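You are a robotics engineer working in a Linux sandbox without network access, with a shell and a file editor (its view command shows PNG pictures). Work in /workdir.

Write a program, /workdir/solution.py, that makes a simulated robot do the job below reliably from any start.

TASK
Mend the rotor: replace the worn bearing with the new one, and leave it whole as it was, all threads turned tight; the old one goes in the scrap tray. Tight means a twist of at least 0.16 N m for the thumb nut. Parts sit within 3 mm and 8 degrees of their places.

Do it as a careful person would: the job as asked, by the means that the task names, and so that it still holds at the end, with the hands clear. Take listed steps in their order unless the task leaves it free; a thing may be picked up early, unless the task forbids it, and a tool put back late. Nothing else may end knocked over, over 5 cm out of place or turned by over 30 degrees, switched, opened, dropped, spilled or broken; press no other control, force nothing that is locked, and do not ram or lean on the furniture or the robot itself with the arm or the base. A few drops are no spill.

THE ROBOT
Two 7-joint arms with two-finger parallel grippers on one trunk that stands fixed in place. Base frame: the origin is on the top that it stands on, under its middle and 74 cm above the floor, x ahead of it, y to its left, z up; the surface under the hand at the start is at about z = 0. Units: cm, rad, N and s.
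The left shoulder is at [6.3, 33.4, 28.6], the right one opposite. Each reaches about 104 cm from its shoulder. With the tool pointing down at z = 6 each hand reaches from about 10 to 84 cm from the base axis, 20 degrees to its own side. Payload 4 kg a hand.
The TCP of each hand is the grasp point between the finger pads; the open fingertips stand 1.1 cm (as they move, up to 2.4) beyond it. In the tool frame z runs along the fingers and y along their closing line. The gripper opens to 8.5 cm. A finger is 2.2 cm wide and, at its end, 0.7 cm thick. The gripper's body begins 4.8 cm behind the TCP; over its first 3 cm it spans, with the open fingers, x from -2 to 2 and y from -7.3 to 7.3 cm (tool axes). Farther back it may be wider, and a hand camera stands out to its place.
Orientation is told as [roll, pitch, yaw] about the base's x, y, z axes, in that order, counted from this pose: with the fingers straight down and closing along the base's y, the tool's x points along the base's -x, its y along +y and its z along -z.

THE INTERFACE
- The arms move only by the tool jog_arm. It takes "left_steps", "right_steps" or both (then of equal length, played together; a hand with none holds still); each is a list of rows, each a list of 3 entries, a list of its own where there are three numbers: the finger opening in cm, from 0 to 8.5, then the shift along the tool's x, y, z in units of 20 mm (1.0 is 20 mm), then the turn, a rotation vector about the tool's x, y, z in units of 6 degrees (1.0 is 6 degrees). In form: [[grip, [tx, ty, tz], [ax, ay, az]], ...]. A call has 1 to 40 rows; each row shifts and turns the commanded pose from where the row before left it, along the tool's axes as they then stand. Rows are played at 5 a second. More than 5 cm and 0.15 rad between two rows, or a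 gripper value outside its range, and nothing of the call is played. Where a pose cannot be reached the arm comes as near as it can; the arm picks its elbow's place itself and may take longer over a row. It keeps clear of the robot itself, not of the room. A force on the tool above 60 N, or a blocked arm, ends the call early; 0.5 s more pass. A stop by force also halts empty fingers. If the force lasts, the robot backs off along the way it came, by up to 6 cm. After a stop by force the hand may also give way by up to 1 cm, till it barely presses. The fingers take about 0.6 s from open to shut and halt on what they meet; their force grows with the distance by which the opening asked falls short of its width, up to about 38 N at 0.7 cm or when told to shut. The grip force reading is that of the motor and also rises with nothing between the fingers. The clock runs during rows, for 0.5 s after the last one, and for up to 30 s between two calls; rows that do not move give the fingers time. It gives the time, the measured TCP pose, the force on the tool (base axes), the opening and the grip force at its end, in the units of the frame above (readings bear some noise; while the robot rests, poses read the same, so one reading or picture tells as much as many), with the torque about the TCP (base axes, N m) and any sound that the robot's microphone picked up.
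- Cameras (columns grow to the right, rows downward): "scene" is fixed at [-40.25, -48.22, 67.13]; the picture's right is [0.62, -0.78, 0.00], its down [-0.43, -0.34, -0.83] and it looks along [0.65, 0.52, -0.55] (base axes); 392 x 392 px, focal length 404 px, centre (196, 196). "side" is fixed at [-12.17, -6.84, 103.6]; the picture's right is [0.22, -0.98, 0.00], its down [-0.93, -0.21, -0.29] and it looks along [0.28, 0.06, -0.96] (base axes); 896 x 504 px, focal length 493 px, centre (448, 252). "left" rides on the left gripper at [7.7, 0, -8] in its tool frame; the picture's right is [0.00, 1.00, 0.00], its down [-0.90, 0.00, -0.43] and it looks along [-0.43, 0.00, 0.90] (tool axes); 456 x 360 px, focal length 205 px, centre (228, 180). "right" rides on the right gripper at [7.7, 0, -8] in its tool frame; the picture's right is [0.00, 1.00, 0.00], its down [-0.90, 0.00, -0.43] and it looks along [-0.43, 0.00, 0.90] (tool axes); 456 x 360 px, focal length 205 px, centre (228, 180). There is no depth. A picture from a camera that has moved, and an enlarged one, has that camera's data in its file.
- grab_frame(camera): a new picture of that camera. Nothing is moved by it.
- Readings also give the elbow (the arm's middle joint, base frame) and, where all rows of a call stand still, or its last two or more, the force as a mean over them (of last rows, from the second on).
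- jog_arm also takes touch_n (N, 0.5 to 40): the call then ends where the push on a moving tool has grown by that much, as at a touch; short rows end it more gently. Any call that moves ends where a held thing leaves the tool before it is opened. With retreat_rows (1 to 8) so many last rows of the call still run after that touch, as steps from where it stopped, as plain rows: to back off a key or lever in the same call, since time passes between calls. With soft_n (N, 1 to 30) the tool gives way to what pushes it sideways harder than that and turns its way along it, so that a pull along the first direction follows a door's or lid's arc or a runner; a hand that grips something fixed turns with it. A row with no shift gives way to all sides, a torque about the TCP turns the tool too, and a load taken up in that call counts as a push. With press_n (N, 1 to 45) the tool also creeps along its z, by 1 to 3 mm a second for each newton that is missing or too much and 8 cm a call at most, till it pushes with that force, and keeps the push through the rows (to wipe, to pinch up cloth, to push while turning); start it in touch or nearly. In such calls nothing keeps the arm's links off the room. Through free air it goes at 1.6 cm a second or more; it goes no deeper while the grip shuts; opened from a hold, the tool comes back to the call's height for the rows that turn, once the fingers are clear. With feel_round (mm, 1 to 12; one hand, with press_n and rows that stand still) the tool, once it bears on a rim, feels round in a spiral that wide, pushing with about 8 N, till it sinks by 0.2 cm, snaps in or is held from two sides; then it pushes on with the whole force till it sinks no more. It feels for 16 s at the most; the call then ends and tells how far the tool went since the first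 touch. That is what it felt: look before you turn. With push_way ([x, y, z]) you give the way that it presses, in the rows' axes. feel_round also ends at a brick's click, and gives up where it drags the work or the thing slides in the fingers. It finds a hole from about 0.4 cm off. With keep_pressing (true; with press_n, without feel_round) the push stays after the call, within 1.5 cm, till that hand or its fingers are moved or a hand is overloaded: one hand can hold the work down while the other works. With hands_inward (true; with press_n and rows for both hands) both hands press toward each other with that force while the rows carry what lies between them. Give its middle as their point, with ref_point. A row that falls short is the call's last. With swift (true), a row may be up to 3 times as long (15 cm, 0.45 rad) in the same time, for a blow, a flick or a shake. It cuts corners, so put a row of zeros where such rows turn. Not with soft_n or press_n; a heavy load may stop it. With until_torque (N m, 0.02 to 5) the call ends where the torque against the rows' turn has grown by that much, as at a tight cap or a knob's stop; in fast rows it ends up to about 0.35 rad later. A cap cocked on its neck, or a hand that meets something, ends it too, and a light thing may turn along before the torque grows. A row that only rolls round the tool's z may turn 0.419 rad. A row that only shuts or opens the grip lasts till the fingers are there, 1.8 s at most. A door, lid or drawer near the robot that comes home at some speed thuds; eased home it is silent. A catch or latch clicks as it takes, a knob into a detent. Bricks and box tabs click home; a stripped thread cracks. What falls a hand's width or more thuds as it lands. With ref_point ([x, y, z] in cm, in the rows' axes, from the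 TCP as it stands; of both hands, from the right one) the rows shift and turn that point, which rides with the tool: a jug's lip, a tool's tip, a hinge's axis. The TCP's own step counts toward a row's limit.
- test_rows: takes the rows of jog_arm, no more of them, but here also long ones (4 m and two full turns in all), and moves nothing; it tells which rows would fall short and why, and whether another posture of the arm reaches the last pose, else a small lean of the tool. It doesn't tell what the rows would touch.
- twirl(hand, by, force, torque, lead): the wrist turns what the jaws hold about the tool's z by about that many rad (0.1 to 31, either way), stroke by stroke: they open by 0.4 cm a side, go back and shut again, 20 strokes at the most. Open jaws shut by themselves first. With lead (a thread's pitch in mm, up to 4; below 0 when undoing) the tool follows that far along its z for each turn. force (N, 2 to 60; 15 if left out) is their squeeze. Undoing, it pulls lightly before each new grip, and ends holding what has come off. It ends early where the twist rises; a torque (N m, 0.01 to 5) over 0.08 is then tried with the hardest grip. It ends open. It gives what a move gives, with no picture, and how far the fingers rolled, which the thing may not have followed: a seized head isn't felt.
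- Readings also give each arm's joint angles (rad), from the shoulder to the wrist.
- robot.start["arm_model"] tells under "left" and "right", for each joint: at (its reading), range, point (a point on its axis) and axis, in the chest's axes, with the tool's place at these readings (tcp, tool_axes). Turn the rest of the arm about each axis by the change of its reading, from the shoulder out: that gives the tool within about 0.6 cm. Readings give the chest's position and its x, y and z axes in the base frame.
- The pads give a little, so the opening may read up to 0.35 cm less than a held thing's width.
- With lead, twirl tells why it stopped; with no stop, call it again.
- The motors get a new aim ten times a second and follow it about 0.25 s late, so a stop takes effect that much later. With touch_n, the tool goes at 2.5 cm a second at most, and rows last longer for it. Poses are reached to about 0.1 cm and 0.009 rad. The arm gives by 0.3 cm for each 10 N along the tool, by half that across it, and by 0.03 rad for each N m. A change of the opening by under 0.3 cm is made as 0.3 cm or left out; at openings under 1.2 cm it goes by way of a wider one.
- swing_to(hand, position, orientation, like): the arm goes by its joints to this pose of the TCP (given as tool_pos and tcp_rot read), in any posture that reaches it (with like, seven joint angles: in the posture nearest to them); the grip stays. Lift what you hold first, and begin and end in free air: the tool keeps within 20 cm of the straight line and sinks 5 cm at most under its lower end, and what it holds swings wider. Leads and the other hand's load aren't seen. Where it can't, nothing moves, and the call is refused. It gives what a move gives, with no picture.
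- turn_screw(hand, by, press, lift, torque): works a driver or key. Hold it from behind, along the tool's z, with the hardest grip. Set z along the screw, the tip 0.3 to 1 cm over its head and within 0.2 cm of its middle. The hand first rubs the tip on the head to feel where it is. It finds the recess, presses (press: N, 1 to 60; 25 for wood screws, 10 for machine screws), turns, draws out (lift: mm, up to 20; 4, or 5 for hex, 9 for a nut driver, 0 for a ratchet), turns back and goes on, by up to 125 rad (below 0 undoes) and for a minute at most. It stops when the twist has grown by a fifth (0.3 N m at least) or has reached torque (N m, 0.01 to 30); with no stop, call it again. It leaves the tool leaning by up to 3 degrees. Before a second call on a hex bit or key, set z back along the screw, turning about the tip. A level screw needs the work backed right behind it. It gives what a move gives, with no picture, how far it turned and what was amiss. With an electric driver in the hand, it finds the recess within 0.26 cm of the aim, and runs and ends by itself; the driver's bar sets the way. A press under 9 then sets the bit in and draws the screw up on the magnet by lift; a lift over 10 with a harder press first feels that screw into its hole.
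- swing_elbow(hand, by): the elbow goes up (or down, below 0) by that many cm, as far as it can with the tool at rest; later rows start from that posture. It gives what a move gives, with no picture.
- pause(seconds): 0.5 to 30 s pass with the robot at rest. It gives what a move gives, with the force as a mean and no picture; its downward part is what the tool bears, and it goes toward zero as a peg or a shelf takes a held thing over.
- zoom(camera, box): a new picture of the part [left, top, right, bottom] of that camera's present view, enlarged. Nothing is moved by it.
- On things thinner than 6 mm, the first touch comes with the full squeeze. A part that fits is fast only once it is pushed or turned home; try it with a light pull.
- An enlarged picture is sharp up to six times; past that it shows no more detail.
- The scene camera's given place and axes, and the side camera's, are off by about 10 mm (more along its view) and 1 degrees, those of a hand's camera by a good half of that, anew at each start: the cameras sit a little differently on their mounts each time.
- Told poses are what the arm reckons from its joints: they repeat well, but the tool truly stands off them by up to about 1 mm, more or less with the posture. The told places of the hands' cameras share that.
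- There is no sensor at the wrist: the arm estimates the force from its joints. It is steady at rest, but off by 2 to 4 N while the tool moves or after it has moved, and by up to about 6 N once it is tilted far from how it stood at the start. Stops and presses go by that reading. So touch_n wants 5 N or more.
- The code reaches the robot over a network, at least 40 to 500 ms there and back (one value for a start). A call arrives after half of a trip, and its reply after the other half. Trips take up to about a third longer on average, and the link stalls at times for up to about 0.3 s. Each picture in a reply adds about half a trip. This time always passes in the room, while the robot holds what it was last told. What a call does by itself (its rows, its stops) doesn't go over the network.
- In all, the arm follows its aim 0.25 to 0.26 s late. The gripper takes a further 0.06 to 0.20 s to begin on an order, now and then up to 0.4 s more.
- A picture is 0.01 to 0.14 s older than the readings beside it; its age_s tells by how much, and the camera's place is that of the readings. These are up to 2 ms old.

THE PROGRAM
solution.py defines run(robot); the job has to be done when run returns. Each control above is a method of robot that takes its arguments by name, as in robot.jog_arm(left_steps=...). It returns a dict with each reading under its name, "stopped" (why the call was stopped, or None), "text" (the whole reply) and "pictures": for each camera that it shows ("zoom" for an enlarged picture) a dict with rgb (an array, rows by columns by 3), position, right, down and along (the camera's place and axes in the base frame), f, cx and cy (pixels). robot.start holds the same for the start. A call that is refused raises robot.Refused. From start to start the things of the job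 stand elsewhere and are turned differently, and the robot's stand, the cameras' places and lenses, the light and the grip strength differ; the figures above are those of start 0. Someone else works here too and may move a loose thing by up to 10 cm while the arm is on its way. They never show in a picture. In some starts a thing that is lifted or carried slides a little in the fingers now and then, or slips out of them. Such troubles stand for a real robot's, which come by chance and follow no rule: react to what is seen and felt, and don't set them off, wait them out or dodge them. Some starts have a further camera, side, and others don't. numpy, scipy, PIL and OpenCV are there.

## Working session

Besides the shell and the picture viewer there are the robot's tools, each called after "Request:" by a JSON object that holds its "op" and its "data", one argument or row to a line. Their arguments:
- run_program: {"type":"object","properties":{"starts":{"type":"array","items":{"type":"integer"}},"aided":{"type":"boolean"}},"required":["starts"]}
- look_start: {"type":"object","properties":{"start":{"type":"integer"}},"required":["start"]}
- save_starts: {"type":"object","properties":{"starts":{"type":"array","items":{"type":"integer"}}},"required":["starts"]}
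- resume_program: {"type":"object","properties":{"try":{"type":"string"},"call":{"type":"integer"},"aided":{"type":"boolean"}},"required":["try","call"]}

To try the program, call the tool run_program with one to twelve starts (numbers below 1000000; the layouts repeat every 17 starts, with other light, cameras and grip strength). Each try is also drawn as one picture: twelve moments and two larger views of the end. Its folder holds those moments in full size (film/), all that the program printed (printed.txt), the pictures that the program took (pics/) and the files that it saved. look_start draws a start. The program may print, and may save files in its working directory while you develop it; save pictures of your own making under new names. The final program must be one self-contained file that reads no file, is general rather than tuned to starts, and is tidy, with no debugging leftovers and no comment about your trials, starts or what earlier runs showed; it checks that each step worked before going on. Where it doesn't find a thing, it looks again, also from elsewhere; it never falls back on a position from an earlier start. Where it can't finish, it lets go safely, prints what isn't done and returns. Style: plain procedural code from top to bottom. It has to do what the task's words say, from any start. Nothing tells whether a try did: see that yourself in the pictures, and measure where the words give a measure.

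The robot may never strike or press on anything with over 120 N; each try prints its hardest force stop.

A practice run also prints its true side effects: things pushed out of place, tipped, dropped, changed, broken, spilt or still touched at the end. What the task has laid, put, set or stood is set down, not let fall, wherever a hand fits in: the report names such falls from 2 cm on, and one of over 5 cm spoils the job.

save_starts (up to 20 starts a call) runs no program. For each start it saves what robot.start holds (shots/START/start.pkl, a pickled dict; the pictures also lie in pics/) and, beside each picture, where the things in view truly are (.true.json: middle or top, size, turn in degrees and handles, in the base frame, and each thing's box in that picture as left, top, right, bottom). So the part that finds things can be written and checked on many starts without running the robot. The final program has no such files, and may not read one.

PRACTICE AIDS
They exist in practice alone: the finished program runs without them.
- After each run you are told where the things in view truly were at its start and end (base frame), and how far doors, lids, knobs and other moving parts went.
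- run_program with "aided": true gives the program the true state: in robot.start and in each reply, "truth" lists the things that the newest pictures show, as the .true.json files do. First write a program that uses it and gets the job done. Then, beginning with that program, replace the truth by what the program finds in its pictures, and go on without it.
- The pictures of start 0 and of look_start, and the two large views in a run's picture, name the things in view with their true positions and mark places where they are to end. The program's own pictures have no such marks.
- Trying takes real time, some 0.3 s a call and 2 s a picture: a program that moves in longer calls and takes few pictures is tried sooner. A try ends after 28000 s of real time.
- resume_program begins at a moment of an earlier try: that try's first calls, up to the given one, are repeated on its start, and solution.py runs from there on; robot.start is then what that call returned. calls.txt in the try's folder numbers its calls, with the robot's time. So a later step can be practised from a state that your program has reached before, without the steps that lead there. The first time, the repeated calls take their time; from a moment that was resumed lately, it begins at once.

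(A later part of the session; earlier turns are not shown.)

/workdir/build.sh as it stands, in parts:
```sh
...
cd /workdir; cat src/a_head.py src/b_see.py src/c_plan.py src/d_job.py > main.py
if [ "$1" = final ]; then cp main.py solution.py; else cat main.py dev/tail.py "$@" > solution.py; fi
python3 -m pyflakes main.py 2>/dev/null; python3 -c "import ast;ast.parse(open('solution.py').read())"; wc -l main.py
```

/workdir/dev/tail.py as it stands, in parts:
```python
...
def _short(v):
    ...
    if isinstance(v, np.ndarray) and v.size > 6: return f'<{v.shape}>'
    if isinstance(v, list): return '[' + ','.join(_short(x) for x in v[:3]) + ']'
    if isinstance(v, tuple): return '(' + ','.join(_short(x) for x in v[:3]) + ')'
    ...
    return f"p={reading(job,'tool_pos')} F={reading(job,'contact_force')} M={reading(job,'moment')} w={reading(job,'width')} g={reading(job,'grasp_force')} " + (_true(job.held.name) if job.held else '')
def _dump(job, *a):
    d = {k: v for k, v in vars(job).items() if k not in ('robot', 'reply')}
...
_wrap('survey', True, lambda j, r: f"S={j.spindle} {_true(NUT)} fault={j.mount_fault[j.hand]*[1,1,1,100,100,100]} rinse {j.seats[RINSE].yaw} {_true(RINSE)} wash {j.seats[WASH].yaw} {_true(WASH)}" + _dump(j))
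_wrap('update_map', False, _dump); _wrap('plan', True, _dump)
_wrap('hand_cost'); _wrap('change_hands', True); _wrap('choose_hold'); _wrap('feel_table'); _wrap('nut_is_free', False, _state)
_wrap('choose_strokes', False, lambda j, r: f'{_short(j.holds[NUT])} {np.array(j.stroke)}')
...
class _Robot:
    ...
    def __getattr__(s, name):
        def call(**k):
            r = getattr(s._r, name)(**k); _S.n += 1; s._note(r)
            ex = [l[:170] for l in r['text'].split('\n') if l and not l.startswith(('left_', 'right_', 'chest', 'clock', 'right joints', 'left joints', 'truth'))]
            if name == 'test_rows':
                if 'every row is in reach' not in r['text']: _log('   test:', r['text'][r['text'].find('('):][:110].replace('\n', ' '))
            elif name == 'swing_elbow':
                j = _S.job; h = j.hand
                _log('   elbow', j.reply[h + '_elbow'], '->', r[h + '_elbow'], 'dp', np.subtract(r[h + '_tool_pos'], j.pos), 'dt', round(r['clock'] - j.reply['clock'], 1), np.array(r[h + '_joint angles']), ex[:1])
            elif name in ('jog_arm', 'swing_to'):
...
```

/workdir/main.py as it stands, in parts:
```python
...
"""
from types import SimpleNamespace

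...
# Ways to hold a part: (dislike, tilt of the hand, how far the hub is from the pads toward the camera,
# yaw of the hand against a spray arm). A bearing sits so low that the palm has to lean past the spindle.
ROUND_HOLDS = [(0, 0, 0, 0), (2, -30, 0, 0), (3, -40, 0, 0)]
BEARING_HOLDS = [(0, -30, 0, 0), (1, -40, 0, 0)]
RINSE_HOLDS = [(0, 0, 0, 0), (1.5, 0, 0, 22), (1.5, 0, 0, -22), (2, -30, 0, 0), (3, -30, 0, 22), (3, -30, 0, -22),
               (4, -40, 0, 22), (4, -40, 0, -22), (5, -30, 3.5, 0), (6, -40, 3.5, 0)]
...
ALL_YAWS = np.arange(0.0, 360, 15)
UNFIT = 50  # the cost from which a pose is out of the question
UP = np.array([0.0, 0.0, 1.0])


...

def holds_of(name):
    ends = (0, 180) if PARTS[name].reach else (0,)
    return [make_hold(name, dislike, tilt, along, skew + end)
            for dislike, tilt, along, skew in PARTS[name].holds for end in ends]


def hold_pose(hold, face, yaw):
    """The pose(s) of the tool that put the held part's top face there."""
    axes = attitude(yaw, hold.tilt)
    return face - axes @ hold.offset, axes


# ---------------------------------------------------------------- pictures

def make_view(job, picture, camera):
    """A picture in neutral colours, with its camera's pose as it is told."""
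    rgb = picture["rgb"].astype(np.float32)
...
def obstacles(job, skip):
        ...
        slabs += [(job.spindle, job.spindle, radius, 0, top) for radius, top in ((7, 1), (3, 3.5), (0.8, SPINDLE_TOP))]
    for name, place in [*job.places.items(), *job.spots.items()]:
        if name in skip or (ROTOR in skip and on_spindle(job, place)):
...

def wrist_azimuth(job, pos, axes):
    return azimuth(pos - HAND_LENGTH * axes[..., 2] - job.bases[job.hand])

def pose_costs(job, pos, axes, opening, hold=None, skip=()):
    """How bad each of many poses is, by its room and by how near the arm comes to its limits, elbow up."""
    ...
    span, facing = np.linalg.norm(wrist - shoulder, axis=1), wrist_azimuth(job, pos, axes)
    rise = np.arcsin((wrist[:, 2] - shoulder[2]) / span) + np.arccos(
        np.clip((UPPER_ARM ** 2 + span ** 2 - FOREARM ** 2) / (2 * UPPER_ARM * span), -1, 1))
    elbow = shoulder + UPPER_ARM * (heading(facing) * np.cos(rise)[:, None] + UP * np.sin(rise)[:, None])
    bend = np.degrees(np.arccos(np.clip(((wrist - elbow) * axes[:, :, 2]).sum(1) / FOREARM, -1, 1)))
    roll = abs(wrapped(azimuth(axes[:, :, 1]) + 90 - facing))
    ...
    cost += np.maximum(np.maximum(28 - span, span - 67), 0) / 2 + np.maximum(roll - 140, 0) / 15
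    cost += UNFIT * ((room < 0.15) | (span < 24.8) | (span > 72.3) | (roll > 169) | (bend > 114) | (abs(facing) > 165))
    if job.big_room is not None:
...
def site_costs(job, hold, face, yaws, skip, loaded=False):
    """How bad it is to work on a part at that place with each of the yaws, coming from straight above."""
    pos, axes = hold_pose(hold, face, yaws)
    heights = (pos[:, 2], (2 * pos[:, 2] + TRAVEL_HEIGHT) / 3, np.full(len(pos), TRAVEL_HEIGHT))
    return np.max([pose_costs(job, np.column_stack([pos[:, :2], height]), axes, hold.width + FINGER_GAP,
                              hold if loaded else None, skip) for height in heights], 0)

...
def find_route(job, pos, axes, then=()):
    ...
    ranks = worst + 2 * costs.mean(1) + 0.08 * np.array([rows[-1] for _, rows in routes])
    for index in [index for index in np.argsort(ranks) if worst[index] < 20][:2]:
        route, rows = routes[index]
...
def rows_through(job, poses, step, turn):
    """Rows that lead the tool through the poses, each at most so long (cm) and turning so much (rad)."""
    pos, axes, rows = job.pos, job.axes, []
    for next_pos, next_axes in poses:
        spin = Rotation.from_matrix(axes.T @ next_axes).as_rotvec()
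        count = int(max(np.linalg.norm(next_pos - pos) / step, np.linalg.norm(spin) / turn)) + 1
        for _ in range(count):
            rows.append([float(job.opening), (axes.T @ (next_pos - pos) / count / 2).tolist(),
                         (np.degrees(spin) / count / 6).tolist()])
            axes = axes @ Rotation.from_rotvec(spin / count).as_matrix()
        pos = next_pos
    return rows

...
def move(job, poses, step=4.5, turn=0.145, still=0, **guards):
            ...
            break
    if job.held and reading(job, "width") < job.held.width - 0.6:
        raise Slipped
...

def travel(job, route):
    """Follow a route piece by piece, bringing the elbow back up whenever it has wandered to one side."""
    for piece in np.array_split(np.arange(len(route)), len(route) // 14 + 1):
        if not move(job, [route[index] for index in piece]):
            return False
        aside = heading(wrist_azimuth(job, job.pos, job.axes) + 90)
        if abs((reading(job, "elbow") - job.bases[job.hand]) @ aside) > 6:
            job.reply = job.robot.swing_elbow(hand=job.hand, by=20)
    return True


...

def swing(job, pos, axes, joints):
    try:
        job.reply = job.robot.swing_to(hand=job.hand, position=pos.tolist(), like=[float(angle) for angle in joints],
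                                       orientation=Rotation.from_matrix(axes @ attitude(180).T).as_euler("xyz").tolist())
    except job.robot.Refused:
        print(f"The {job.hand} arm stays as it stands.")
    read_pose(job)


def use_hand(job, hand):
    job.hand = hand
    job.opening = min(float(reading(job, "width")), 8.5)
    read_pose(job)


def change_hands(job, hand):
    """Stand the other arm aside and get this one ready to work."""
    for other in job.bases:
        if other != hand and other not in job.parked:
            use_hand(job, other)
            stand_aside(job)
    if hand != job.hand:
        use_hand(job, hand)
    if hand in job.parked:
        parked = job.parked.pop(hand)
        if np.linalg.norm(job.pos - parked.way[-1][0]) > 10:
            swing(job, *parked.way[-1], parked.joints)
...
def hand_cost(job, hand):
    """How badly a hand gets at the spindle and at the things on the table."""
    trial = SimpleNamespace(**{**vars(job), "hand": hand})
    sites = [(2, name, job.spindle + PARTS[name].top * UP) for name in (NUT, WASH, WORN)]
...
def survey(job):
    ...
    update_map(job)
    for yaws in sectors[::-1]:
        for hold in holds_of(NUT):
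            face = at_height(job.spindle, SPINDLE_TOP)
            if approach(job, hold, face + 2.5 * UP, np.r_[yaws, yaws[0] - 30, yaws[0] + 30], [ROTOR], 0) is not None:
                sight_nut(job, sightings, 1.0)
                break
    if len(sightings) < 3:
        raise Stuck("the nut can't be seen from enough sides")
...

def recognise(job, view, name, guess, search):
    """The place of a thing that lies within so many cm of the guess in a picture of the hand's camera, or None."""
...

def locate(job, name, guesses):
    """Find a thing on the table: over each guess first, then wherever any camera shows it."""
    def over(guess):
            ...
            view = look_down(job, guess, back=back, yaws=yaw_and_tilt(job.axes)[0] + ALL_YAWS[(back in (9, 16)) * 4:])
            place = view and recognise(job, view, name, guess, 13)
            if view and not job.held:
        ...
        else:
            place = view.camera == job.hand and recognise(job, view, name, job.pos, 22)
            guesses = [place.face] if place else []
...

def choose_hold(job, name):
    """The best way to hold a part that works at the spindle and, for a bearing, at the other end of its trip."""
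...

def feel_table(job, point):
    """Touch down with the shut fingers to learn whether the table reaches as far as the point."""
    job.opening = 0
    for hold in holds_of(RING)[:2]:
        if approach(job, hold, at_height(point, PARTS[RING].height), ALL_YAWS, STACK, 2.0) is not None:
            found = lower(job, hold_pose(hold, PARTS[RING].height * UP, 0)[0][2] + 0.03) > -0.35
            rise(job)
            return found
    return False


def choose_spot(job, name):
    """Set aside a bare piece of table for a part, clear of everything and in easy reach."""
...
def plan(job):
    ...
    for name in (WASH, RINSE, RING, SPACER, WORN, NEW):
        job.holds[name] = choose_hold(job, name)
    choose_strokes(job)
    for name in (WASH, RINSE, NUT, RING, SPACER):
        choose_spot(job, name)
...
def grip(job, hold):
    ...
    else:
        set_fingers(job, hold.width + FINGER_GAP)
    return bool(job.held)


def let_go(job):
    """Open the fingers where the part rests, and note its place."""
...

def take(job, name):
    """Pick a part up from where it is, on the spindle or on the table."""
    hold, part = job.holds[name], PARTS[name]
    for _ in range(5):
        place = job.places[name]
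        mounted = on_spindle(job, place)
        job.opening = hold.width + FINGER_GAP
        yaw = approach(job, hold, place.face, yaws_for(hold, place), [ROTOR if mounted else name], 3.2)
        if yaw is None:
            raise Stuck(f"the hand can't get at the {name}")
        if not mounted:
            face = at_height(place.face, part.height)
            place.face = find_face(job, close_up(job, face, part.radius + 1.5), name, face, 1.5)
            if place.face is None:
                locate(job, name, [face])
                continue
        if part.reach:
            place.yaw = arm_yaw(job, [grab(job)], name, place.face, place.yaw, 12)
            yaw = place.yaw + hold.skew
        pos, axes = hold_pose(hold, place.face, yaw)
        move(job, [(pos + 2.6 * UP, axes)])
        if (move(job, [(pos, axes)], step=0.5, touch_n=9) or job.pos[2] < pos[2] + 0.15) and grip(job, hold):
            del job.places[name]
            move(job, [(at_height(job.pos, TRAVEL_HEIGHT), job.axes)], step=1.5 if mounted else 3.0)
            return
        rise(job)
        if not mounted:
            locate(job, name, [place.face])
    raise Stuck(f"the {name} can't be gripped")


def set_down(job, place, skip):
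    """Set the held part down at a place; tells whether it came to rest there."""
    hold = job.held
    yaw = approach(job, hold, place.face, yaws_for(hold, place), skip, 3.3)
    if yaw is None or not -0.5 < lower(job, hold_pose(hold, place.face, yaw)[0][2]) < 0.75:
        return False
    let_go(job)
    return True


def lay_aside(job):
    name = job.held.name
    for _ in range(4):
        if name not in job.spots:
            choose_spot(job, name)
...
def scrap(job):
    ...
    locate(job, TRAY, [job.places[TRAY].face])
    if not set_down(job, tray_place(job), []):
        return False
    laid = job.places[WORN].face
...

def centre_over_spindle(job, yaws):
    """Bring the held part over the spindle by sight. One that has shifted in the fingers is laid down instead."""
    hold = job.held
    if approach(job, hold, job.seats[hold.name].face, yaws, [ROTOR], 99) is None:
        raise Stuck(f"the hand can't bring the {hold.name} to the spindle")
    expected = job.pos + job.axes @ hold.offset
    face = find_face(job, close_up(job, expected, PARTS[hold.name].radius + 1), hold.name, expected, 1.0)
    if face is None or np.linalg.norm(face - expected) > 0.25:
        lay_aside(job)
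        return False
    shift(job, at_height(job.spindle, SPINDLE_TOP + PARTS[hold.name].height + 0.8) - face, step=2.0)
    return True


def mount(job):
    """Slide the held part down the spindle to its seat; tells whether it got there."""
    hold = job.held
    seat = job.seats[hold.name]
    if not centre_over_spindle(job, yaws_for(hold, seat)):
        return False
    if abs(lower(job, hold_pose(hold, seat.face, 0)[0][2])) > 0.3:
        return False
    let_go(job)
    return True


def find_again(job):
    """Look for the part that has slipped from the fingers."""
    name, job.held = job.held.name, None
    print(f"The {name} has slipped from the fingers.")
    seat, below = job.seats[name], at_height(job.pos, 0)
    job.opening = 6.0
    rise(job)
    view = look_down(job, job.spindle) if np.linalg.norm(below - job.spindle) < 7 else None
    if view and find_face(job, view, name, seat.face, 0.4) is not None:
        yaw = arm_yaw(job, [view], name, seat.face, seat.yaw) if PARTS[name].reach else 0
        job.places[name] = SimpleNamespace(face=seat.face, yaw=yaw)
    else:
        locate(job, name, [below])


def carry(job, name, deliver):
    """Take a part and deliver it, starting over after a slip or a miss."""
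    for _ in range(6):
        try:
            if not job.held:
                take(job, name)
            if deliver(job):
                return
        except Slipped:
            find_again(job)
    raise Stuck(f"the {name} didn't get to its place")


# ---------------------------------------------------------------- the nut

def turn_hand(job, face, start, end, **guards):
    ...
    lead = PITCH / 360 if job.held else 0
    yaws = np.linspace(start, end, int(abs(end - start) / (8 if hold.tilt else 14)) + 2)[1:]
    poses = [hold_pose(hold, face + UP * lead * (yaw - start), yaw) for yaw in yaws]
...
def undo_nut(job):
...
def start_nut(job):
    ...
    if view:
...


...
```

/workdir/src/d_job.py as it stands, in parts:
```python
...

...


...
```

View /tmp/a.png

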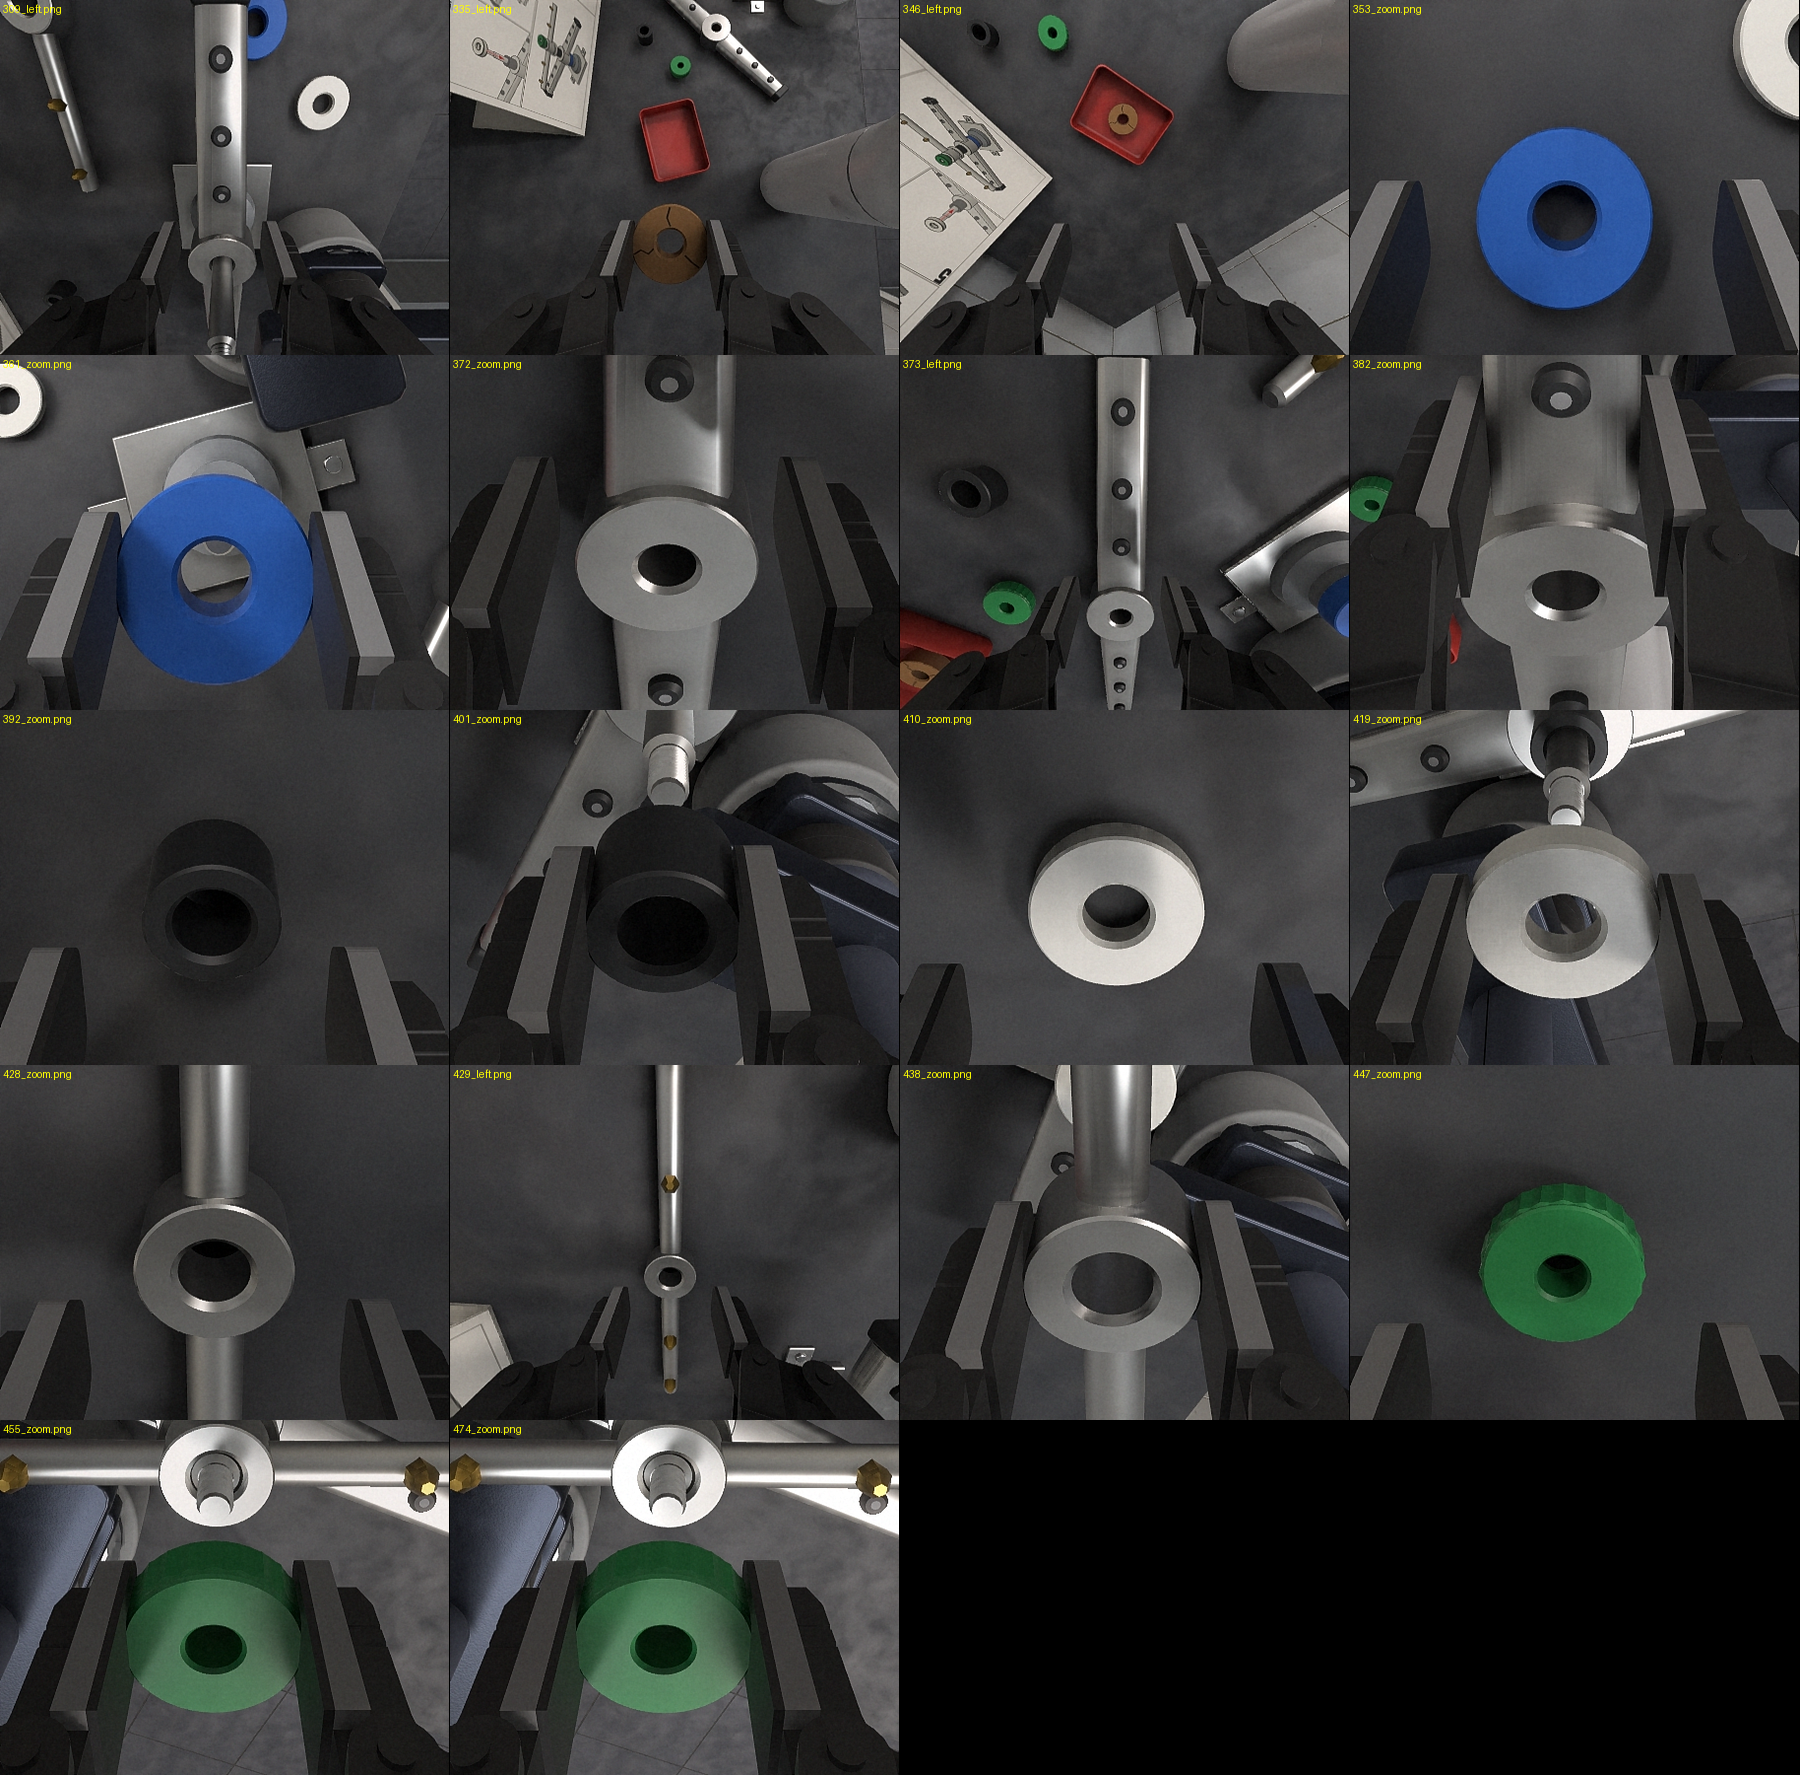

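```bash
cd /workdir; dev/lg.sh 013_start0 760 9999 230 | grep -v "test:" | cut -c1-220
```

```text
 760.6 #461 turn_hand([9.78 -5.01 14.15], 25.68, -194.32, still=2, until_torque=0.35) -> -194.32 p=[9.5 -4.94 14.6 ] F=[-8.9 1. 2.9] M=[0.25 0.3 0.2 ] w=3.36 g=37.8 T [9.8, -5.0, 13.2] yaw 107.0
 762.3 #462 let_go() -> None Mz=0.14 nut: T [9.8, -5.0, 13.2] yaw 106.0
 766.5 #463 turn_hand([9.78 -5.01 14.06], -194.32, 25.68) -> 25.68 
 768.5 #464 grip(<nut t0 a0 s0>) -> True p=[10. -4.9 14.55] F=[-0.1 1.6 -0.6] M=[0.1 0.18 0.06] w=3.32 g=37.9 T [9.8, -5.0, 13.2] yaw 106.0
 773.1 #465 turn_hand([9.78 -5.01 14.06], 25.68, -194.32, still=2, until_torque=0.35) -> -194.32 p=[9.56 -4.98 14.47] F=[-9.1 0.1 0.7] M=[0.29 -0.03 0.22] w=3.32 g=37.5 T [9.8, -5.0, 13.1] yaw -116.0
 775.0 #466 let_go() -> None Mz=0.15 nut: T [9.8, -5.0, 13.1] yaw -116.0
 779.2 #467 turn_hand([9.78 -5.01 13.97], -194.32, 25.68) -> 25.68 
 780.8 #468 grip(<nut t0 a0 s0>) -> True p=[9.97 -4.91 14.35] F=[-1.3 2.8 0.1] M=[-0.36 -0.19 -0.01] w=3.32 g=37.7 T [9.8, -5.0, 13.1] yaw -115.0
 785.4 #469 !! jog_arm ['stopped in row 13 (left hand): the torque grew by the amount asked; the commanded pose is now the measured one']
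 785.4 #469 turn_hand([9.78 -5.01 13.97], 25.68, -194.32, still=2, until_torque=0.35) -> -141.21 p=[9.58 -5.17 14.4 ] F=[1.6 0. -0.9] M=[0.25 0.2 -0.24] w=3.28 g=37.5 T [9.8, -5.0, 13.1] yaw 82.0
 786.9 #470 let_go() -> None Mz=-0.08 nut: T [9.8, -5.0, 13.1] yaw 82.0
 788.9 #471 grip(<nut t0 a0 s0>) -> True p=[9.58 -5.17 14.41] F=[2. -0.8 -0.4] M=[0.23 0.18 -0.08] w=3.28 g=37.4 T [9.8, -5.0, 13.1] yaw 82.0
 790.4 #472 turn_hand([9.78 -5.01 13.9 ], -141.21, -149.21, still=2) -> -149.21 p=[9.59 -5.13 14.42] F=[-3.7 -5.7 -11.2] M=[-0.05 0.16 0.33] w=3.28 g=37.7 T [9.8, -5.0, 13.1] yaw 76.0
 792.1 #473 let_go() -> None Mz=0.09 nut: T [9.8, -5.0, 13.1] yaw 76.0
 793.7 #474 grip(<nut t0 a0 s0>) -> True p=[9.59 -5.14 14.42] F=[-0.1 -0.4 -0.4] M=[-0.02 -0.11 0.11] w=3.28 g=37.5 T [9.8, -5.0, 13.1] yaw 76.0
 795.3 #475 turn_hand([9.78 -5.01 13.9 ], -149.21, -157.21, still=2) -> -157.21 p=[9.59 -5.11 14.45] F=[-3.8 -4.4 -10.1] M=[-0.02 -0.1 0.43] w=3.28 g=37.6 T [9.8, -5.0, 13.1] yaw 69.0
 797.0 #476 let_go() -> None Mz=0.03 nut: T [9.8, -5.0, 13.1] yaw 69.0
 797.0 #476 check_rotor()
 802.2 #480 elbow [13.79, 19.81, 67.8] -> [10.69, 20.2, 68.4] dp [0.04 0.01 0.03] dt 1.6 [1.26 0.34 -0.39 1.78 0.14 1.05 0.91] ['left hand out of reach, approached as far as the arm can: row 1']
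 803.3 #483 find_face(nut, [9.78 -5.01 13.9 ], 1.00) -> [9.85 -4.99 13.9 ] T [9.8, -5.0, 13.1] yaw 69.0
 803.3 #483 arm_yaw([<view left>], rinse, [9.78 -5.01 12.1 ], -65.00, 20) -> -73.00 T [9.9, -5.0, 11.3] yaw 166.0
 803.3 #483 END real 2525 cpu 12
 803.3 #483 nut T [9.8, -5.0, 13.1] yaw 69.0
 803.3 #483 rinse T [9.9, -5.0, 11.3] yaw 166.0
 803.3 #483 ring T [9.8, -5.0, 9.7] yaw -167.0
 803.3 #483 spacer T [9.8, -5.0, 8.3] yaw 163.0
 803.3 #483 wash T [9.8, -5.1, 6.0] yaw -90.0
 803.3 #483 worn T [24.9, 26.2, 1.0] yaw -30.0
 803.3 #483 new T [9.8, -5.0, 4.1] yaw 175.0
 803.3 #483 scrap tray T [24.9, 25.9, 1.3] yaw -76.0
```

```bash
cd /workdir; cp -r src /workdir/dev/src_013; python3 - <<'E'
import re
def sub(path, old, new, count=1):
    s=open(path).read()
    assert s.count(old)>=1, (path, old)
    assert count!=1 or s.count(old)==1, ('multi', old)
    open(path,'w').write(s.replace(old,new))
A,B,C,D=[f'src/{n}.py' for n in ('a_head','b_see','c_plan','d_job')]
# ---- head
sub(A,'''# yaw of the hand against a spray arm). A bearing sits so low that the palm has to lean past the spindle.
ROUND_HOLDS = [(0, 0, 0, 0), (2, -30, 0, 0), (3, -40, 0, 0)]
BEARING_HOLDS = [(0, -30, 0, 0), (1, -40, 0, 0)]
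''','''# yaw of the hand against a spray arm).
ROUND_HOLDS = [(0, 0, 0, 0), (2, -30, 0, 0), (3, -40, 0, 0)]
''')
sub(A,'BEARING_HOLDS','ROUND_HOLDS',0)
sub(A,'''UNFIT = 50  # the cost from which a pose is out of the question
''','''UNFIT = 50  # the cost from which a pose is out of the question
DETOUR = 12  # the cost of laying a part down to take it another way
''')
sub(A,'''def holds_of(name):
    ends = (0, 180) if PARTS[name].reach else (0,)
    return [make_hold(name, dislike, tilt, along, skew + end)
            for dislike, tilt, along, skew in PARTS[name].holds for end in ends]


''','''HOLDS = {name: [make_hold(name, dislike, tilt, along, skew + end) for dislike, tilt, along, skew in part.holds
                for end in ((0, 180) if part.reach else (0,))] for name, part in PARTS.items()}


''')
sub(A,'''    return face - axes @ hold.offset, axes
''','''    return face - axes @ hold.offset, axes


def supposing(job, **changes):
    """The job as it would stand with these changes."""
    return SimpleNamespace(**{**vars(job), **changes})
''')
# ---- plan
sub(C,'[*job.places.items(), *job.spots.items()]','[*job.places.items(), *job.reserved.items()]')
sub(C,'''    cost += UNFIT * ((room''','''    cost += np.maximum(-UPPER_ARM * np.cos(rise) - 3, 0) / 2  # no camera has seen what is behind the shoulder
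    idle = next(base for hand, base in job.bases.items() if hand != job.hand)
    cost += 2 * np.maximum(14.5 - np.linalg.norm((points[:, radii > 4.4] - idle)[..., :2], axis=-1).min(1), 0)
    cost += UNFIT * ((room''')
sub(C,'''    pos, axes = hold_pose(hold, face, yaws)
    heights = (''','''    pos, axes = hold_pose(hold, face, yaws)
    if ROTOR in skip and hold.name in (WORN, NEW) and not hold.tilt:
        return np.full(len(pos), UNFIT)  # a bearing sits so low that the palm has to lean past the spindle
    heights = (''')
sub(C,'''    for index in [index for index in np.argsort(ranks) if worst[index] < 20][:2]:''','''    if job.held:
        ranks += 0.2 * np.maximum(beyond_table(job, states)[0], 0).reshape(len(routes), -1).max(1)
    for index in [index for index in np.argsort(ranks) if worst[index] < 20][:3]:''')
sub(C,'''    """Rows that lead the tool through the poses, each at most so long (cm) and turning so much (rad)."""
    pos, axes, rows = job.pos, job.axes, []
''','''    """Rows that lead the tool through the poses, each at most so long (cm) and turning so much (rad).

    The arm keeps its aim in whole tenths of a millimetre. So do the rows, or the rounding would add up.
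    """
    pos, axes, rows = job.pos.round(2), job.axes, []
''')
sub(C,'''        for _ in range(count):
            rows.append([float(job.opening), (axes.T @ (next_pos - pos) / count / 2).tolist(),
                         (np.degrees(spin) / count / 6).tolist()])
            axes = axes @ Rotation.from_rotvec(spin / count).as_matrix()
        pos = next_pos
''','''        for point in np.linspace(pos, next_pos, count + 1)[1:].round(2):
            rows.append([float(job.opening), (axes.T @ (point - pos) / 2).tolist(),
                         (np.degrees(spin) / count / 6).tolist()])
            pos, axes = point, axes @ Rotation.from_rotvec(spin / count).as_matrix()
''')
sub(C,'''def travel(job, route):
    """Follow a route piece by piece, bringing the elbow back up whenever it has wandered to one side."""
    for piece in np.array_split(np.arange(len(route)), len(route) // 14 + 1):
        if not move(job, [route[index] for index in piece]):
            return False
        aside = heading(wrist_azimuth(job, job.pos, job.axes) + 90)
        if abs((reading(job, "elbow") - job.bases[job.hand]) @ aside) > 6:
            job.reply = job.robot.swing_elbow(hand=job.hand, by=20)
    return True
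''','''def swing(job, pos, axes, joints):
    """Go to the pose in the posture nearest to these joint angles, if the arm can."""
    turn = Rotation.from_matrix(axes @ attitude(180).T).as_euler("xyz")
    with suppress(job.robot.Refused):
        job.reply = job.robot.swing_to(hand=job.hand, position=pos.tolist(), orientation=turn.tolist(),
                                       like=[float(angle) for angle in joints])
        read_pose(job)


def raise_elbow(job):
    """Bring the elbow back over the line from shoulder to wrist if it has wandered to one side."""
    base, facing = job.bases[job.hand], wrist_azimuth(job, job.pos, job.axes)
    if abs((reading(job, "elbow") - base) @ heading(facing + 90)) > 6:
        lean = np.pi / 2 - upper_arm_rise(job.pos - HAND_LENGTH * job.axes[:, 2] - at_height(base, SHOULDER_HEIGHT))
        swing(job, job.pos, job.axes,
              np.r_[np.radians(facing) * job.senses[job.hand], lean, 0, reading(job, "joint angles")[3:]])


def travel(job, route):
    """Follow a route piece by piece, with the elbow kept up."""
    for piece in np.array_split(np.arange(len(route)), len(route) // 10 + 1):
        if not move(job, [route[index] for index in piece]):
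            return False
        raise_elbow(job)
    return True
''')
sub(C,'''def swing(job, pos, axes, joints):
    try:
        job.reply = job.robot.swing_to(hand=job.hand, position=pos.tolist(), like=[float(angle) for angle in joints],
                                       orientation=Rotation.from_matrix(axes @ attitude(180).T).as_euler("xyz").tolist())
    except job.robot.Refused:
        print(f"The {job.hand} arm stays as it stands.")
    read_pose(job)


''','')
sub(A,'from types import','from contextlib import suppress\nfrom types import')
sub(C,'''    rise = np.arcsin((wrist[:, 2] - shoulder[2]) / span) + np.arccos(
        np.clip((UPPER_ARM ** 2 + span ** 2 - FOREARM ** 2) / (2 * UPPER_ARM * span), -1, 1))
    elbow = shoulder + UPPER_ARM * (heading(facing) * np.cos(rise)[:, None] + UP * np.sin(rise)[:, None])
''','''    slope = upper_arm_rise(wrist - shoulder)
    elbow = shoulder + UPPER_ARM * (heading(facing) * np.cos(slope)[:, None] + UP * np.sin(slope)[:, None])
''')
sub(C,'np.cos(rise) - 3','np.cos(slope) - 3')
sub(C,'''def pose_costs(job''','''def upper_arm_rise(reach):
    """How steeply the upper arm stands (rad), elbow up, when the wrist is that far from the shoulder."""
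    span = np.linalg.norm(reach, axis=-1)
    return np.arcsin(reach[..., 2] / span) + np.arccos(
        np.clip((UPPER_ARM ** 2 + span ** 2 - FOREARM ** 2) / (2 * UPPER_ARM * span), -1, 1))


def pose_costs(job''')
sub(C,'''def wrist_azimuth(job''','''def beyond_table(job, points):
    """How far the points lie outside of what is known to be table, and in which direction."""
    sides = spatial.ConvexHull(np.array(job.table)[:, :2]).equations
    over = points[..., :2] @ sides[:, :2].T + sides[:, 2]
    return over.max(-1), sides[over.argmax(-1), :2]


def wrist_azimuth(job''')
sub(D,'''def beyond_table(job, points):
    """How far the points lie outside of what is known to be table, and in which direction."""
    sides = spatial.ConvexHull(np.array(job.table)[:, :2]).equations
    over = points[..., :2] @ sides[:, :2].T + sides[:, 2]
    return over.max(-1), sides[over.argmax(-1), :2]


''','')
s=open(D).read()
s=re.sub(r'holds_of\((\w+)\)',r'HOLDS[\1]',s); open(D,'w').write(s)
E
grep -n "HOLDS\[" src/d_job.py
```

```text
36:        costs = np.min([hold.dislike + site_costs(trial, hold, face, ALL_YAWS, [ROTOR]) for hold in HOLDS[name]], 0)
84:        for hold in HOLDS[NUT]:
149:                                 for place, skip in sites), hold) for hold in HOLDS[name]]
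159:    for hold in HOLDS[NUT]:
191:    for hold in HOLDS[RING][:2]:
```

```bash
cd /workdir; python3 - <<'E'
def sub(path, old, new, count=1):
    s=open(path).read()
    assert s.count(old)>=1, (path, old)
    assert count!=1 or s.count(old)==1, ('multi', old)
    open(path,'w').write(s.replace(old,new))
def func(path, name, new):
    s=open(path).read()
    i=s.index(f'def {name}('); j=s.find('\n\n\n',i)
    if j<0: j=len(s)-1
    open(path,'w').write(s[:i]+new.strip('\n')+s[j:])
A,B,C,D=[f'src/{n}.py' for n in ('a_head','b_see','c_plan','d_job')]
sub(C,'reading(job, "width") < job.held.width - 0.6','reading(job, "width") < 0.6')
sub(D,'trial = SimpleNamespace(**{**vars(job), "hand": hand})','trial = supposing(job, hand=hand)')
sub(D,'''    for yaws in sectors[::-1]:
        for hold in HOLDS[NUT]:
            face = at_height(job.spindle, SPINDLE_TOP)
            if approach(job, hold, face + 2.5 * UP, np.r_[yaws, yaws[0] - 30, yaws[0] + 30], [ROTOR], 0) is not None:
                sight_nut(job, sightings, 1.0)
                break
    if len(sightings) < 3:''','''    for yaws, along in zip(sectors[::-1], (4, -4, 0)):
        for hold in HOLDS[NUT]:
            face = at_height(job.spindle, SPINDLE_TOP)
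            yaw = approach(job, hold, face + 3 * UP, np.r_[yaws, yaws[0] - 30, yaws[0] + 30], [ROTOR], 0)
            if yaw is not None:
                sight_nut(job, sightings, 1.0)
                if approach(job, hold, face + 0.4 * UP - along * heading(yaw), yaw, [ROTOR], 0) is not None:
                    sight_nut(job, sightings, 1.0)
                break
    if len(sightings) < 4:''')
func(D,'recognise','''
def recognise(job, view, name, guess, search, yaw):
    """The place of a thing that lies within so many cm of the guess in a picture of the hand's camera, or None."""
    if name == TRAY:
        return tray_outline(job, view, guess)
    face = find_face(job, view, name, at_height(guess, PARTS[name].height), search)
    if face is None:
        return None
    return SimpleNamespace(face=face, yaw=arm_yaw(job, [view], name, face, yaw) if PARTS[name].reach else 0)
''')
sub(D,'''def locate(job, name, guesses):
    """Find a thing on the table: over each guess first, then wherever any camera shows it."""''','''def locate(job, name, guesses, yaw=0):
    """Find a thing on the table: over each guess first, then wherever any camera shows it.

    The ends of a spray arm look alike; it is taken to point about as it last did.
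    """''')
sub(D,'recognise(job, view, name, guess, 13)','recognise(job, view, name, guess, 13, yaw)')
sub(D,'recognise(job, view, name, job.pos, 22)','recognise(job, view, name, job.pos, 22, yaw)')
func(D,'choose_hold','''
def hold_cost(job, hold, place, skip):
    return hold.dislike + site_costs(job, hold, place.face, yaws_for(hold, place), skip).min()


def choose_hold(job, name, place, skip):
    """The best way to hold a part at that place, with a strong liking for the way that is in use."""
    liked = job.held or job.holds.get(name)
    for hold in sorted(HOLDS[name], key=lambda hold: hold_cost(job, hold, place, skip) - DETOUR * (hold is liked)):
        if approach(job, hold, place.face, yaws_for(hold, place), skip) is not None:
            return hold
    raise Stuck(f"the hand can't get at the {name}")
''')
func(D,'feel_table','''
def feel_table(job, point):
    """Touch down with the shut fingers to learn whether the table reaches as far as the point."""
    place = SimpleNamespace(face=at_height(point, PARTS[RING].height))
    job.opening = 0
    for hold in HOLDS[RING][:2]:
        if hold_cost(job, hold, place, STACK) < 6 and approach(job, hold, place.face, ALL_YAWS, STACK, 2.0) is not None:
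            found = lower(job, hold_pose(hold, place.face, 0)[0][2] + 0.03) > -0.35
            rise(job)
            return found
    return False
''')
func(D,'choose_spot','''
def rate_spots(job, name, holds):
    """Places and yaws for a part on bare table, and how bad each is for the room around it and for these holds."""
    part, spheres, later = PARTS[name], part_spheres(name, 0), supposing(job, reserved=job.spots)
    faces = level_grid(at_height(job.spindle, part.height), 40, 2).reshape(-1, 3)
    faces = faces[map_value(job, job.bare_room, faces) > part.radius + 1]
    yaws = ALL_YAWS if part.reach else np.zeros(1)
    faces, yaws = np.repeat(faces, len(yaws), 0), np.tile(yaws, len(faces))
    outline = faces[:, None] + heading(yaws)[:, None] * spheres[:, :1]
    room = np.minimum(gaps(later, outline, [name], from_above=True), map_value(job, job.bare_room, outline) + 1.5)
    room = (room - spheres[:, 3]).min(1)
    faces, yaws, room = faces[room > 2.2], yaws[room > 2.2], room[room > 2.2]
    costs = np.maximum(5 - room, 0) ** 2 / 3 + np.linalg.norm(faces - job.spindle, axis=1) / 12
    for hold in holds:
        skews = [hold.skew] if part.reach else ALL_YAWS[::3]
        costs += np.min([site_costs(later, hold, faces, yaws + skew, [name], loaded=True) for skew in skews], 0)
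    return faces, yaws, costs


def choose_spot(job, name):
    """Set aside a piece of table for a part. Where the table's edge isn't known, an empty hand feels for it."""
    holds = [hold for hold in HOLDS[name] if hold is job.holds[name] or hold is job.held]
    faces, yaws, costs = rate_spots(job, name, holds)
    for _ in range(30):
        outside, outward = beyond_table(job, faces)
        outside += PARTS[name].radius + 0.5
        totals = costs + np.where(outside > 0, UNFIT if job.held else 1 + outside / 6, 0)
        for edge, direction in job.edges:
            totals += UNFIT * (outside > 0) * ((faces - edge) @ direction > 0)
        if not len(totals) or totals.min() >= UNFIT:
            break
        best = totals.argmin()
        spot, direction = SimpleNamespace(face=faces[best], yaw=yaws[best]), np.append(outward[best], 0)
        point = spot.face + direction * (PARTS[name].radius + 4.5)
        if any(approach(job, hold, spot.face, yaws_for(hold, spot), [name]) is None for hold in holds):
            costs[(np.linalg.norm(faces - spot.face, axis=1) < 5) & (abs(wrapped(yaws - spot.yaw)) < 40)] = UNFIT
        elif outside[best] <= 0:
            job.spots[name] = spot
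            return
        elif feel_table(job, point):
            job.table += list(point - 2 * direction + heading(ALL_YAWS[::6]))
        else:
            job.edges.append((spot.face - direction, direction))
    raise Stuck(f"there is no room to lay down the {name}")
''')
sub(D,'''        job.holds[name] = choose_hold(job, name)
    choose_strokes(job)
''','''        job.holds[name] = choose_hold(job, name, job.seats[name], [ROTOR])
    for name in (WASH, RINSE):
        hold, seat = job.holds[name], job.seats[name]
        yaws = seat.yaw + np.array([0, -3, 3])  # an arm that touches the robot goes back on a little clear of it
        seat.yaw = yaws[(site_costs(job, hold, seat.face, yaws + hold.skew, [ROTOR], loaded=True) >= UNFIT).argmin()]
    choose_strokes(job)
''')
sub(D,'''    set_fingers(job, hold.width + FINGER_GAP)


def take''','''    set_fingers(job, hold.width + FINGER_GAP)
    read_pose(job)


def take''')
func(D,'take','''
def take(job, name):
    """Pick a part up from where it is, on the spindle or on the table."""
    part = PARTS[name]
    for _ in range(5):
        place = job.places[name]
        mounted = on_spindle(job, place)
        if mounted and name == NUT:
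            return undo_nut(job)
        skip = [ROTOR if mounted else name]
        hold = choose_hold(job, name, place, skip)
        job.opening = hold.width + FINGER_GAP
        yaw = approach(job, hold, place.face, yaws_for(hold, place), skip, 3.2)
        if yaw is None:
            break
        face = place.face
        if not mounted:
            face = find_face(job, close_up(job, face, part.radius + 1.5), name, at_height(face, part.height), 1.5)
        if face is not None:
            if part.reach:
                yaw = arm_yaw(job, [grab(job)], name, face, place.yaw, 12) + hold.skew
            pos, axes = hold_pose(hold, face, yaw)
            move(job, [(pos + 2.6 * UP, axes)])
            if (move(job, [(pos, axes)], step=0.5, touch_n=9) or job.pos[2] < pos[2] + 0.4) and grip(job, hold):
                del job.places[name]
                move(job, [(at_height(job.pos, TRAVEL_HEIGHT), job.axes)], step=1.5 if mounted else 3.0)
                return
        rise(job)
        if not mounted:
            locate(job, name, [place.face], place.yaw)
    raise Stuck(f"the {name} can't be gripped")
''')
func(D,'set_down','''
def set_down(job, place, skip):
    """Set the held part down at a place; tells whether it came to rest there."""
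    hold = job.held
    yaw = approach(job, hold, place.face, yaws_for(hold, place), skip, 3.3)
    if yaw is None or not -0.5 < lower(job, hold_pose(hold, place.face, yaw)[0][2]) < PARTS[hold.name].bite:
        return False
    let_go(job)
    rise(job)
    return True
''')
sub(D,'''    name = job.held.name
    for _ in range(4):
''','''    """Lay the held part on the table, where it can be taken in the way that is needed next."""
    name = job.held.name
    if job.held is not job.holds[name]:
        job.spots.pop(name, None)
    for _ in range(4):
''')
sub(D,'''    if not set_down(job, tray_place(job), []):
''','''    job.holds[WORN] = choose_hold(job, WORN, tray_place(job), [])
    if job.held is not job.holds[WORN] or not set_down(job, tray_place(job), []):
''')
func(D,'centre_over_spindle','''
def centre_over_spindle(job, yaws):
    """Bring the held part over the spindle by sight; tells whether it still sits in the fingers as it should."""
    hold = job.held
    if hold is not job.holds[hold.name] or approach(job, hold, job.seats[hold.name].face, yaws, [ROTOR], 99) is None:
        return False
    expected = job.pos + job.axes @ hold.offset
    face = find_face(job, close_up(job, expected, PARTS[hold.name].radius + 1), hold.name, expected, 1.0)
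    if face is None or np.linalg.norm(face - expected) > 0.3:
        return False
    return shift(job, at_height(job.spindle, SPINDLE_TOP + PARTS[hold.name].height + 0.8) - face, step=2.0)


def slide_on(job, face, slack):
    """Slide the held part down the spindle, feeling round if it is held up; tells whether its top got to face."""
    height = hold_pose(job.held, face, 0)[0][2]
    if lower(job, height) > slack:
        shift(job, 0, press_n=8, feel_round=3, push_way=(-UP @ job.axes).tolist())
        read_pose(job)
        lower(job, height)
    return -0.5 < job.pos[2] - height < slack
''')
func(D,'mount','''
def mount(job):
    """Put the held part on its seat; tells whether it got there."""
    name, seat = job.held.name, job.seats[job.held.name]
    job.holds[name] = choose_hold(job, name, seat, [ROTOR])
    if not centre_over_spindle(job, yaws_for(job.held, seat)) or not slide_on(job, seat.face, 0.6):
        return False
    let_go(job)
    rise(job)
    return True
''')
func(D,'find_again','''
def find_again(job):
    """Look for the part that has slipped from the fingers."""
    name, yaw = job.held.name, yaw_and_tilt(job.axes)[0] - job.held.skew
    print(f"The {name} has slipped from the fingers.")
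    seat, below = job.seats[name], at_height(job.pos + job.axes @ job.held.offset, 0)
    job.held, job.opening = None, 6.0
    rise(job)
    view = look_down(job, job.spindle) if np.linalg.norm(below - job.spindle) < 7 else None
    if view and find_face(job, view, name, seat.face, 0.4) is not None:
        yaw = arm_yaw(job, [view], name, seat.face, yaw) if PARTS[name].reach else 0
        job.places[name] = SimpleNamespace(face=seat.face, yaw=yaw)
    else:
        locate(job, name, [below], yaw)
''')
func(D,'carry','''
def carry(job, name, deliver):
    """Take a part and deliver it. After a slip it is looked for, after a miss laid down, and then taken anew."""
    for _ in range(6):
        try:
            take(job, name)
            if deliver(job):
                return
            if job.held:
                lay_aside(job)
        except Slipped:
            find_again(job)
    raise Stuck(f"the {name} didn't get to its place")
''')
sub(D,'''/ (8 if hold.tilt else 14)) + 2)[1:]''','''/ (8 if hold.tilt else 14)) + 2)''')
sub(D,'''    hold, (first, last), face = job.holds[NUT], job.stroke, job.seats[NUT].face.copy()
''','''    hold, (first, last) = job.holds[NUT], job.stroke
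    face = job.seats[NUT].face + UP * PITCH * job.nut_turns
''')
sub(D,'''    start = hold_pose(hold, job.seats[NUT].face, 0)[0][2] + PITCH * job.nut_turns
    for _ in range(1 + int(720 / (last - first))):
        if lower(job, start) > 0.65:
            return False
        shift(job, -0.2 * UP)
        face = job.pos + job.axes @ hold.offset
        yaw = turn_hand(job, face, last, first, until_torque=0.5)
        read_pose(job)
        if not nut_is_free(job):
''','''    for _ in range(1 + int(720 / (last - first))):
        if not slide_on(job, job.seats[NUT].face + UP * PITCH * job.nut_turns, 0.35):
            return False
        shift(job, -0.2 * UP)
        yaw = turn_hand(job, job.pos + job.axes @ hold.offset, last, first, until_torque=0.5)
        shift(job, 0.2 * UP)
        if not nut_is_free(job):
''')
sub(D,'places={}, seats={}, spots={}, holds={}, stroke=None, nut_turns=0.0,','places={}, seats={}, spots={}, reserved={}, holds={}, stroke=None, nut_turns=0.0,')
sub(D,'''    steps = [("find the things and plan", get_ready), ("undo the thumb nut", undo_nut)]
    steps += [(f"lay the {name} aside", carry, name, lay_aside) for name in STACK]''','''    steps = [("find the things and plan", get_ready)]
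    steps += [(f"take off the {name}", carry, name, lay_aside) for name in STACK]''')
sub(D,'''            job.spots.clear()
''','''            job.spots.clear()
            job.holds.clear()
''')
sub(D,'''    view = look_down(job, job.spindle, 22, back=-4)
''','''    view = look_down(job, job.spindle, 24, back=-4)
''')
T='dev/tail.py'
sub(T,"_wrap('update_map', False, _dump); ","_wrap('update_map', False, _dump); _wrap('slide_on', True); _wrap('centre_over_spindle', False, _state); ")
sub(T,'''            elif name == 'swing_elbow':''','''            elif name == 'swing_to':''')
sub(T,"np.array(r[h + '_joint angles']), ex[:1])","np.array(j.reply[h + '_joint angles']), np.array(r[h + '_joint angles']), ex[:1])")
sub(T,"            r = getattr(s._r, name)(**k); _S.n += 1; s._note(r)\n","""            try: r = getattr(s._r, name)(**k)
            except s.Refused as e: _log('   REFUSED', name, str(e)[:200]); raise
            _S.n += 1; s._note(r)
""")
sub(T,"_wrap('choose_hold');","_wrap('choose_hold'); _wrap('fit_camera', False, lambda j, r, s: _fit(j, s));")
sub(T,"def _dump(job","""def _fit(j, s):
    nut = at_height(j.spindle, SPINDLE_TOP)
    return f'S={j.spindle[:2]} ' + ' '.join(str(np.round(100 * (back_project(j, v, p, SPINDLE_TOP) - nut)[:2]).astype(int)) for v, p in s) if len(s) > 7 else ''
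def _dump(job""")
sub(T,"    if isinstance(v, list): return","    if isinstance(v, list) and v and isinstance(v[0], tuple): return f'[{len(v)}]'\n    if isinstance(v, list): return")
E
./build.sh; sed -n '/^def start_nut/,/^def tighten/p' main.py
```

```text
1304 main.py
def start_nut(job):
    """Set the held nut on the spindle and turn it until the thread has caught; tells whether it has."""
    hold, (first, last) = job.held, job.stroke
    if not centre_over_spindle(job, last):
        return False
    for _ in range(1 + int(720 / (last - first))):
        if not slide_on(job, job.seats[NUT].face + UP * PITCH * job.nut_turns, 0.35):
            return False
        shift(job, -0.2 * UP)
        yaw = turn_hand(job, job.pos + job.axes @ hold.offset, last, first, until_torque=0.5)
        shift(job, 0.2 * UP)
        if not nut_is_free(job):
            let_go(job)
            return True
        turn_hand(job, job.pos + job.axes @ hold.offset, yaw, last)
    return False


def tighten_nut(job):
```

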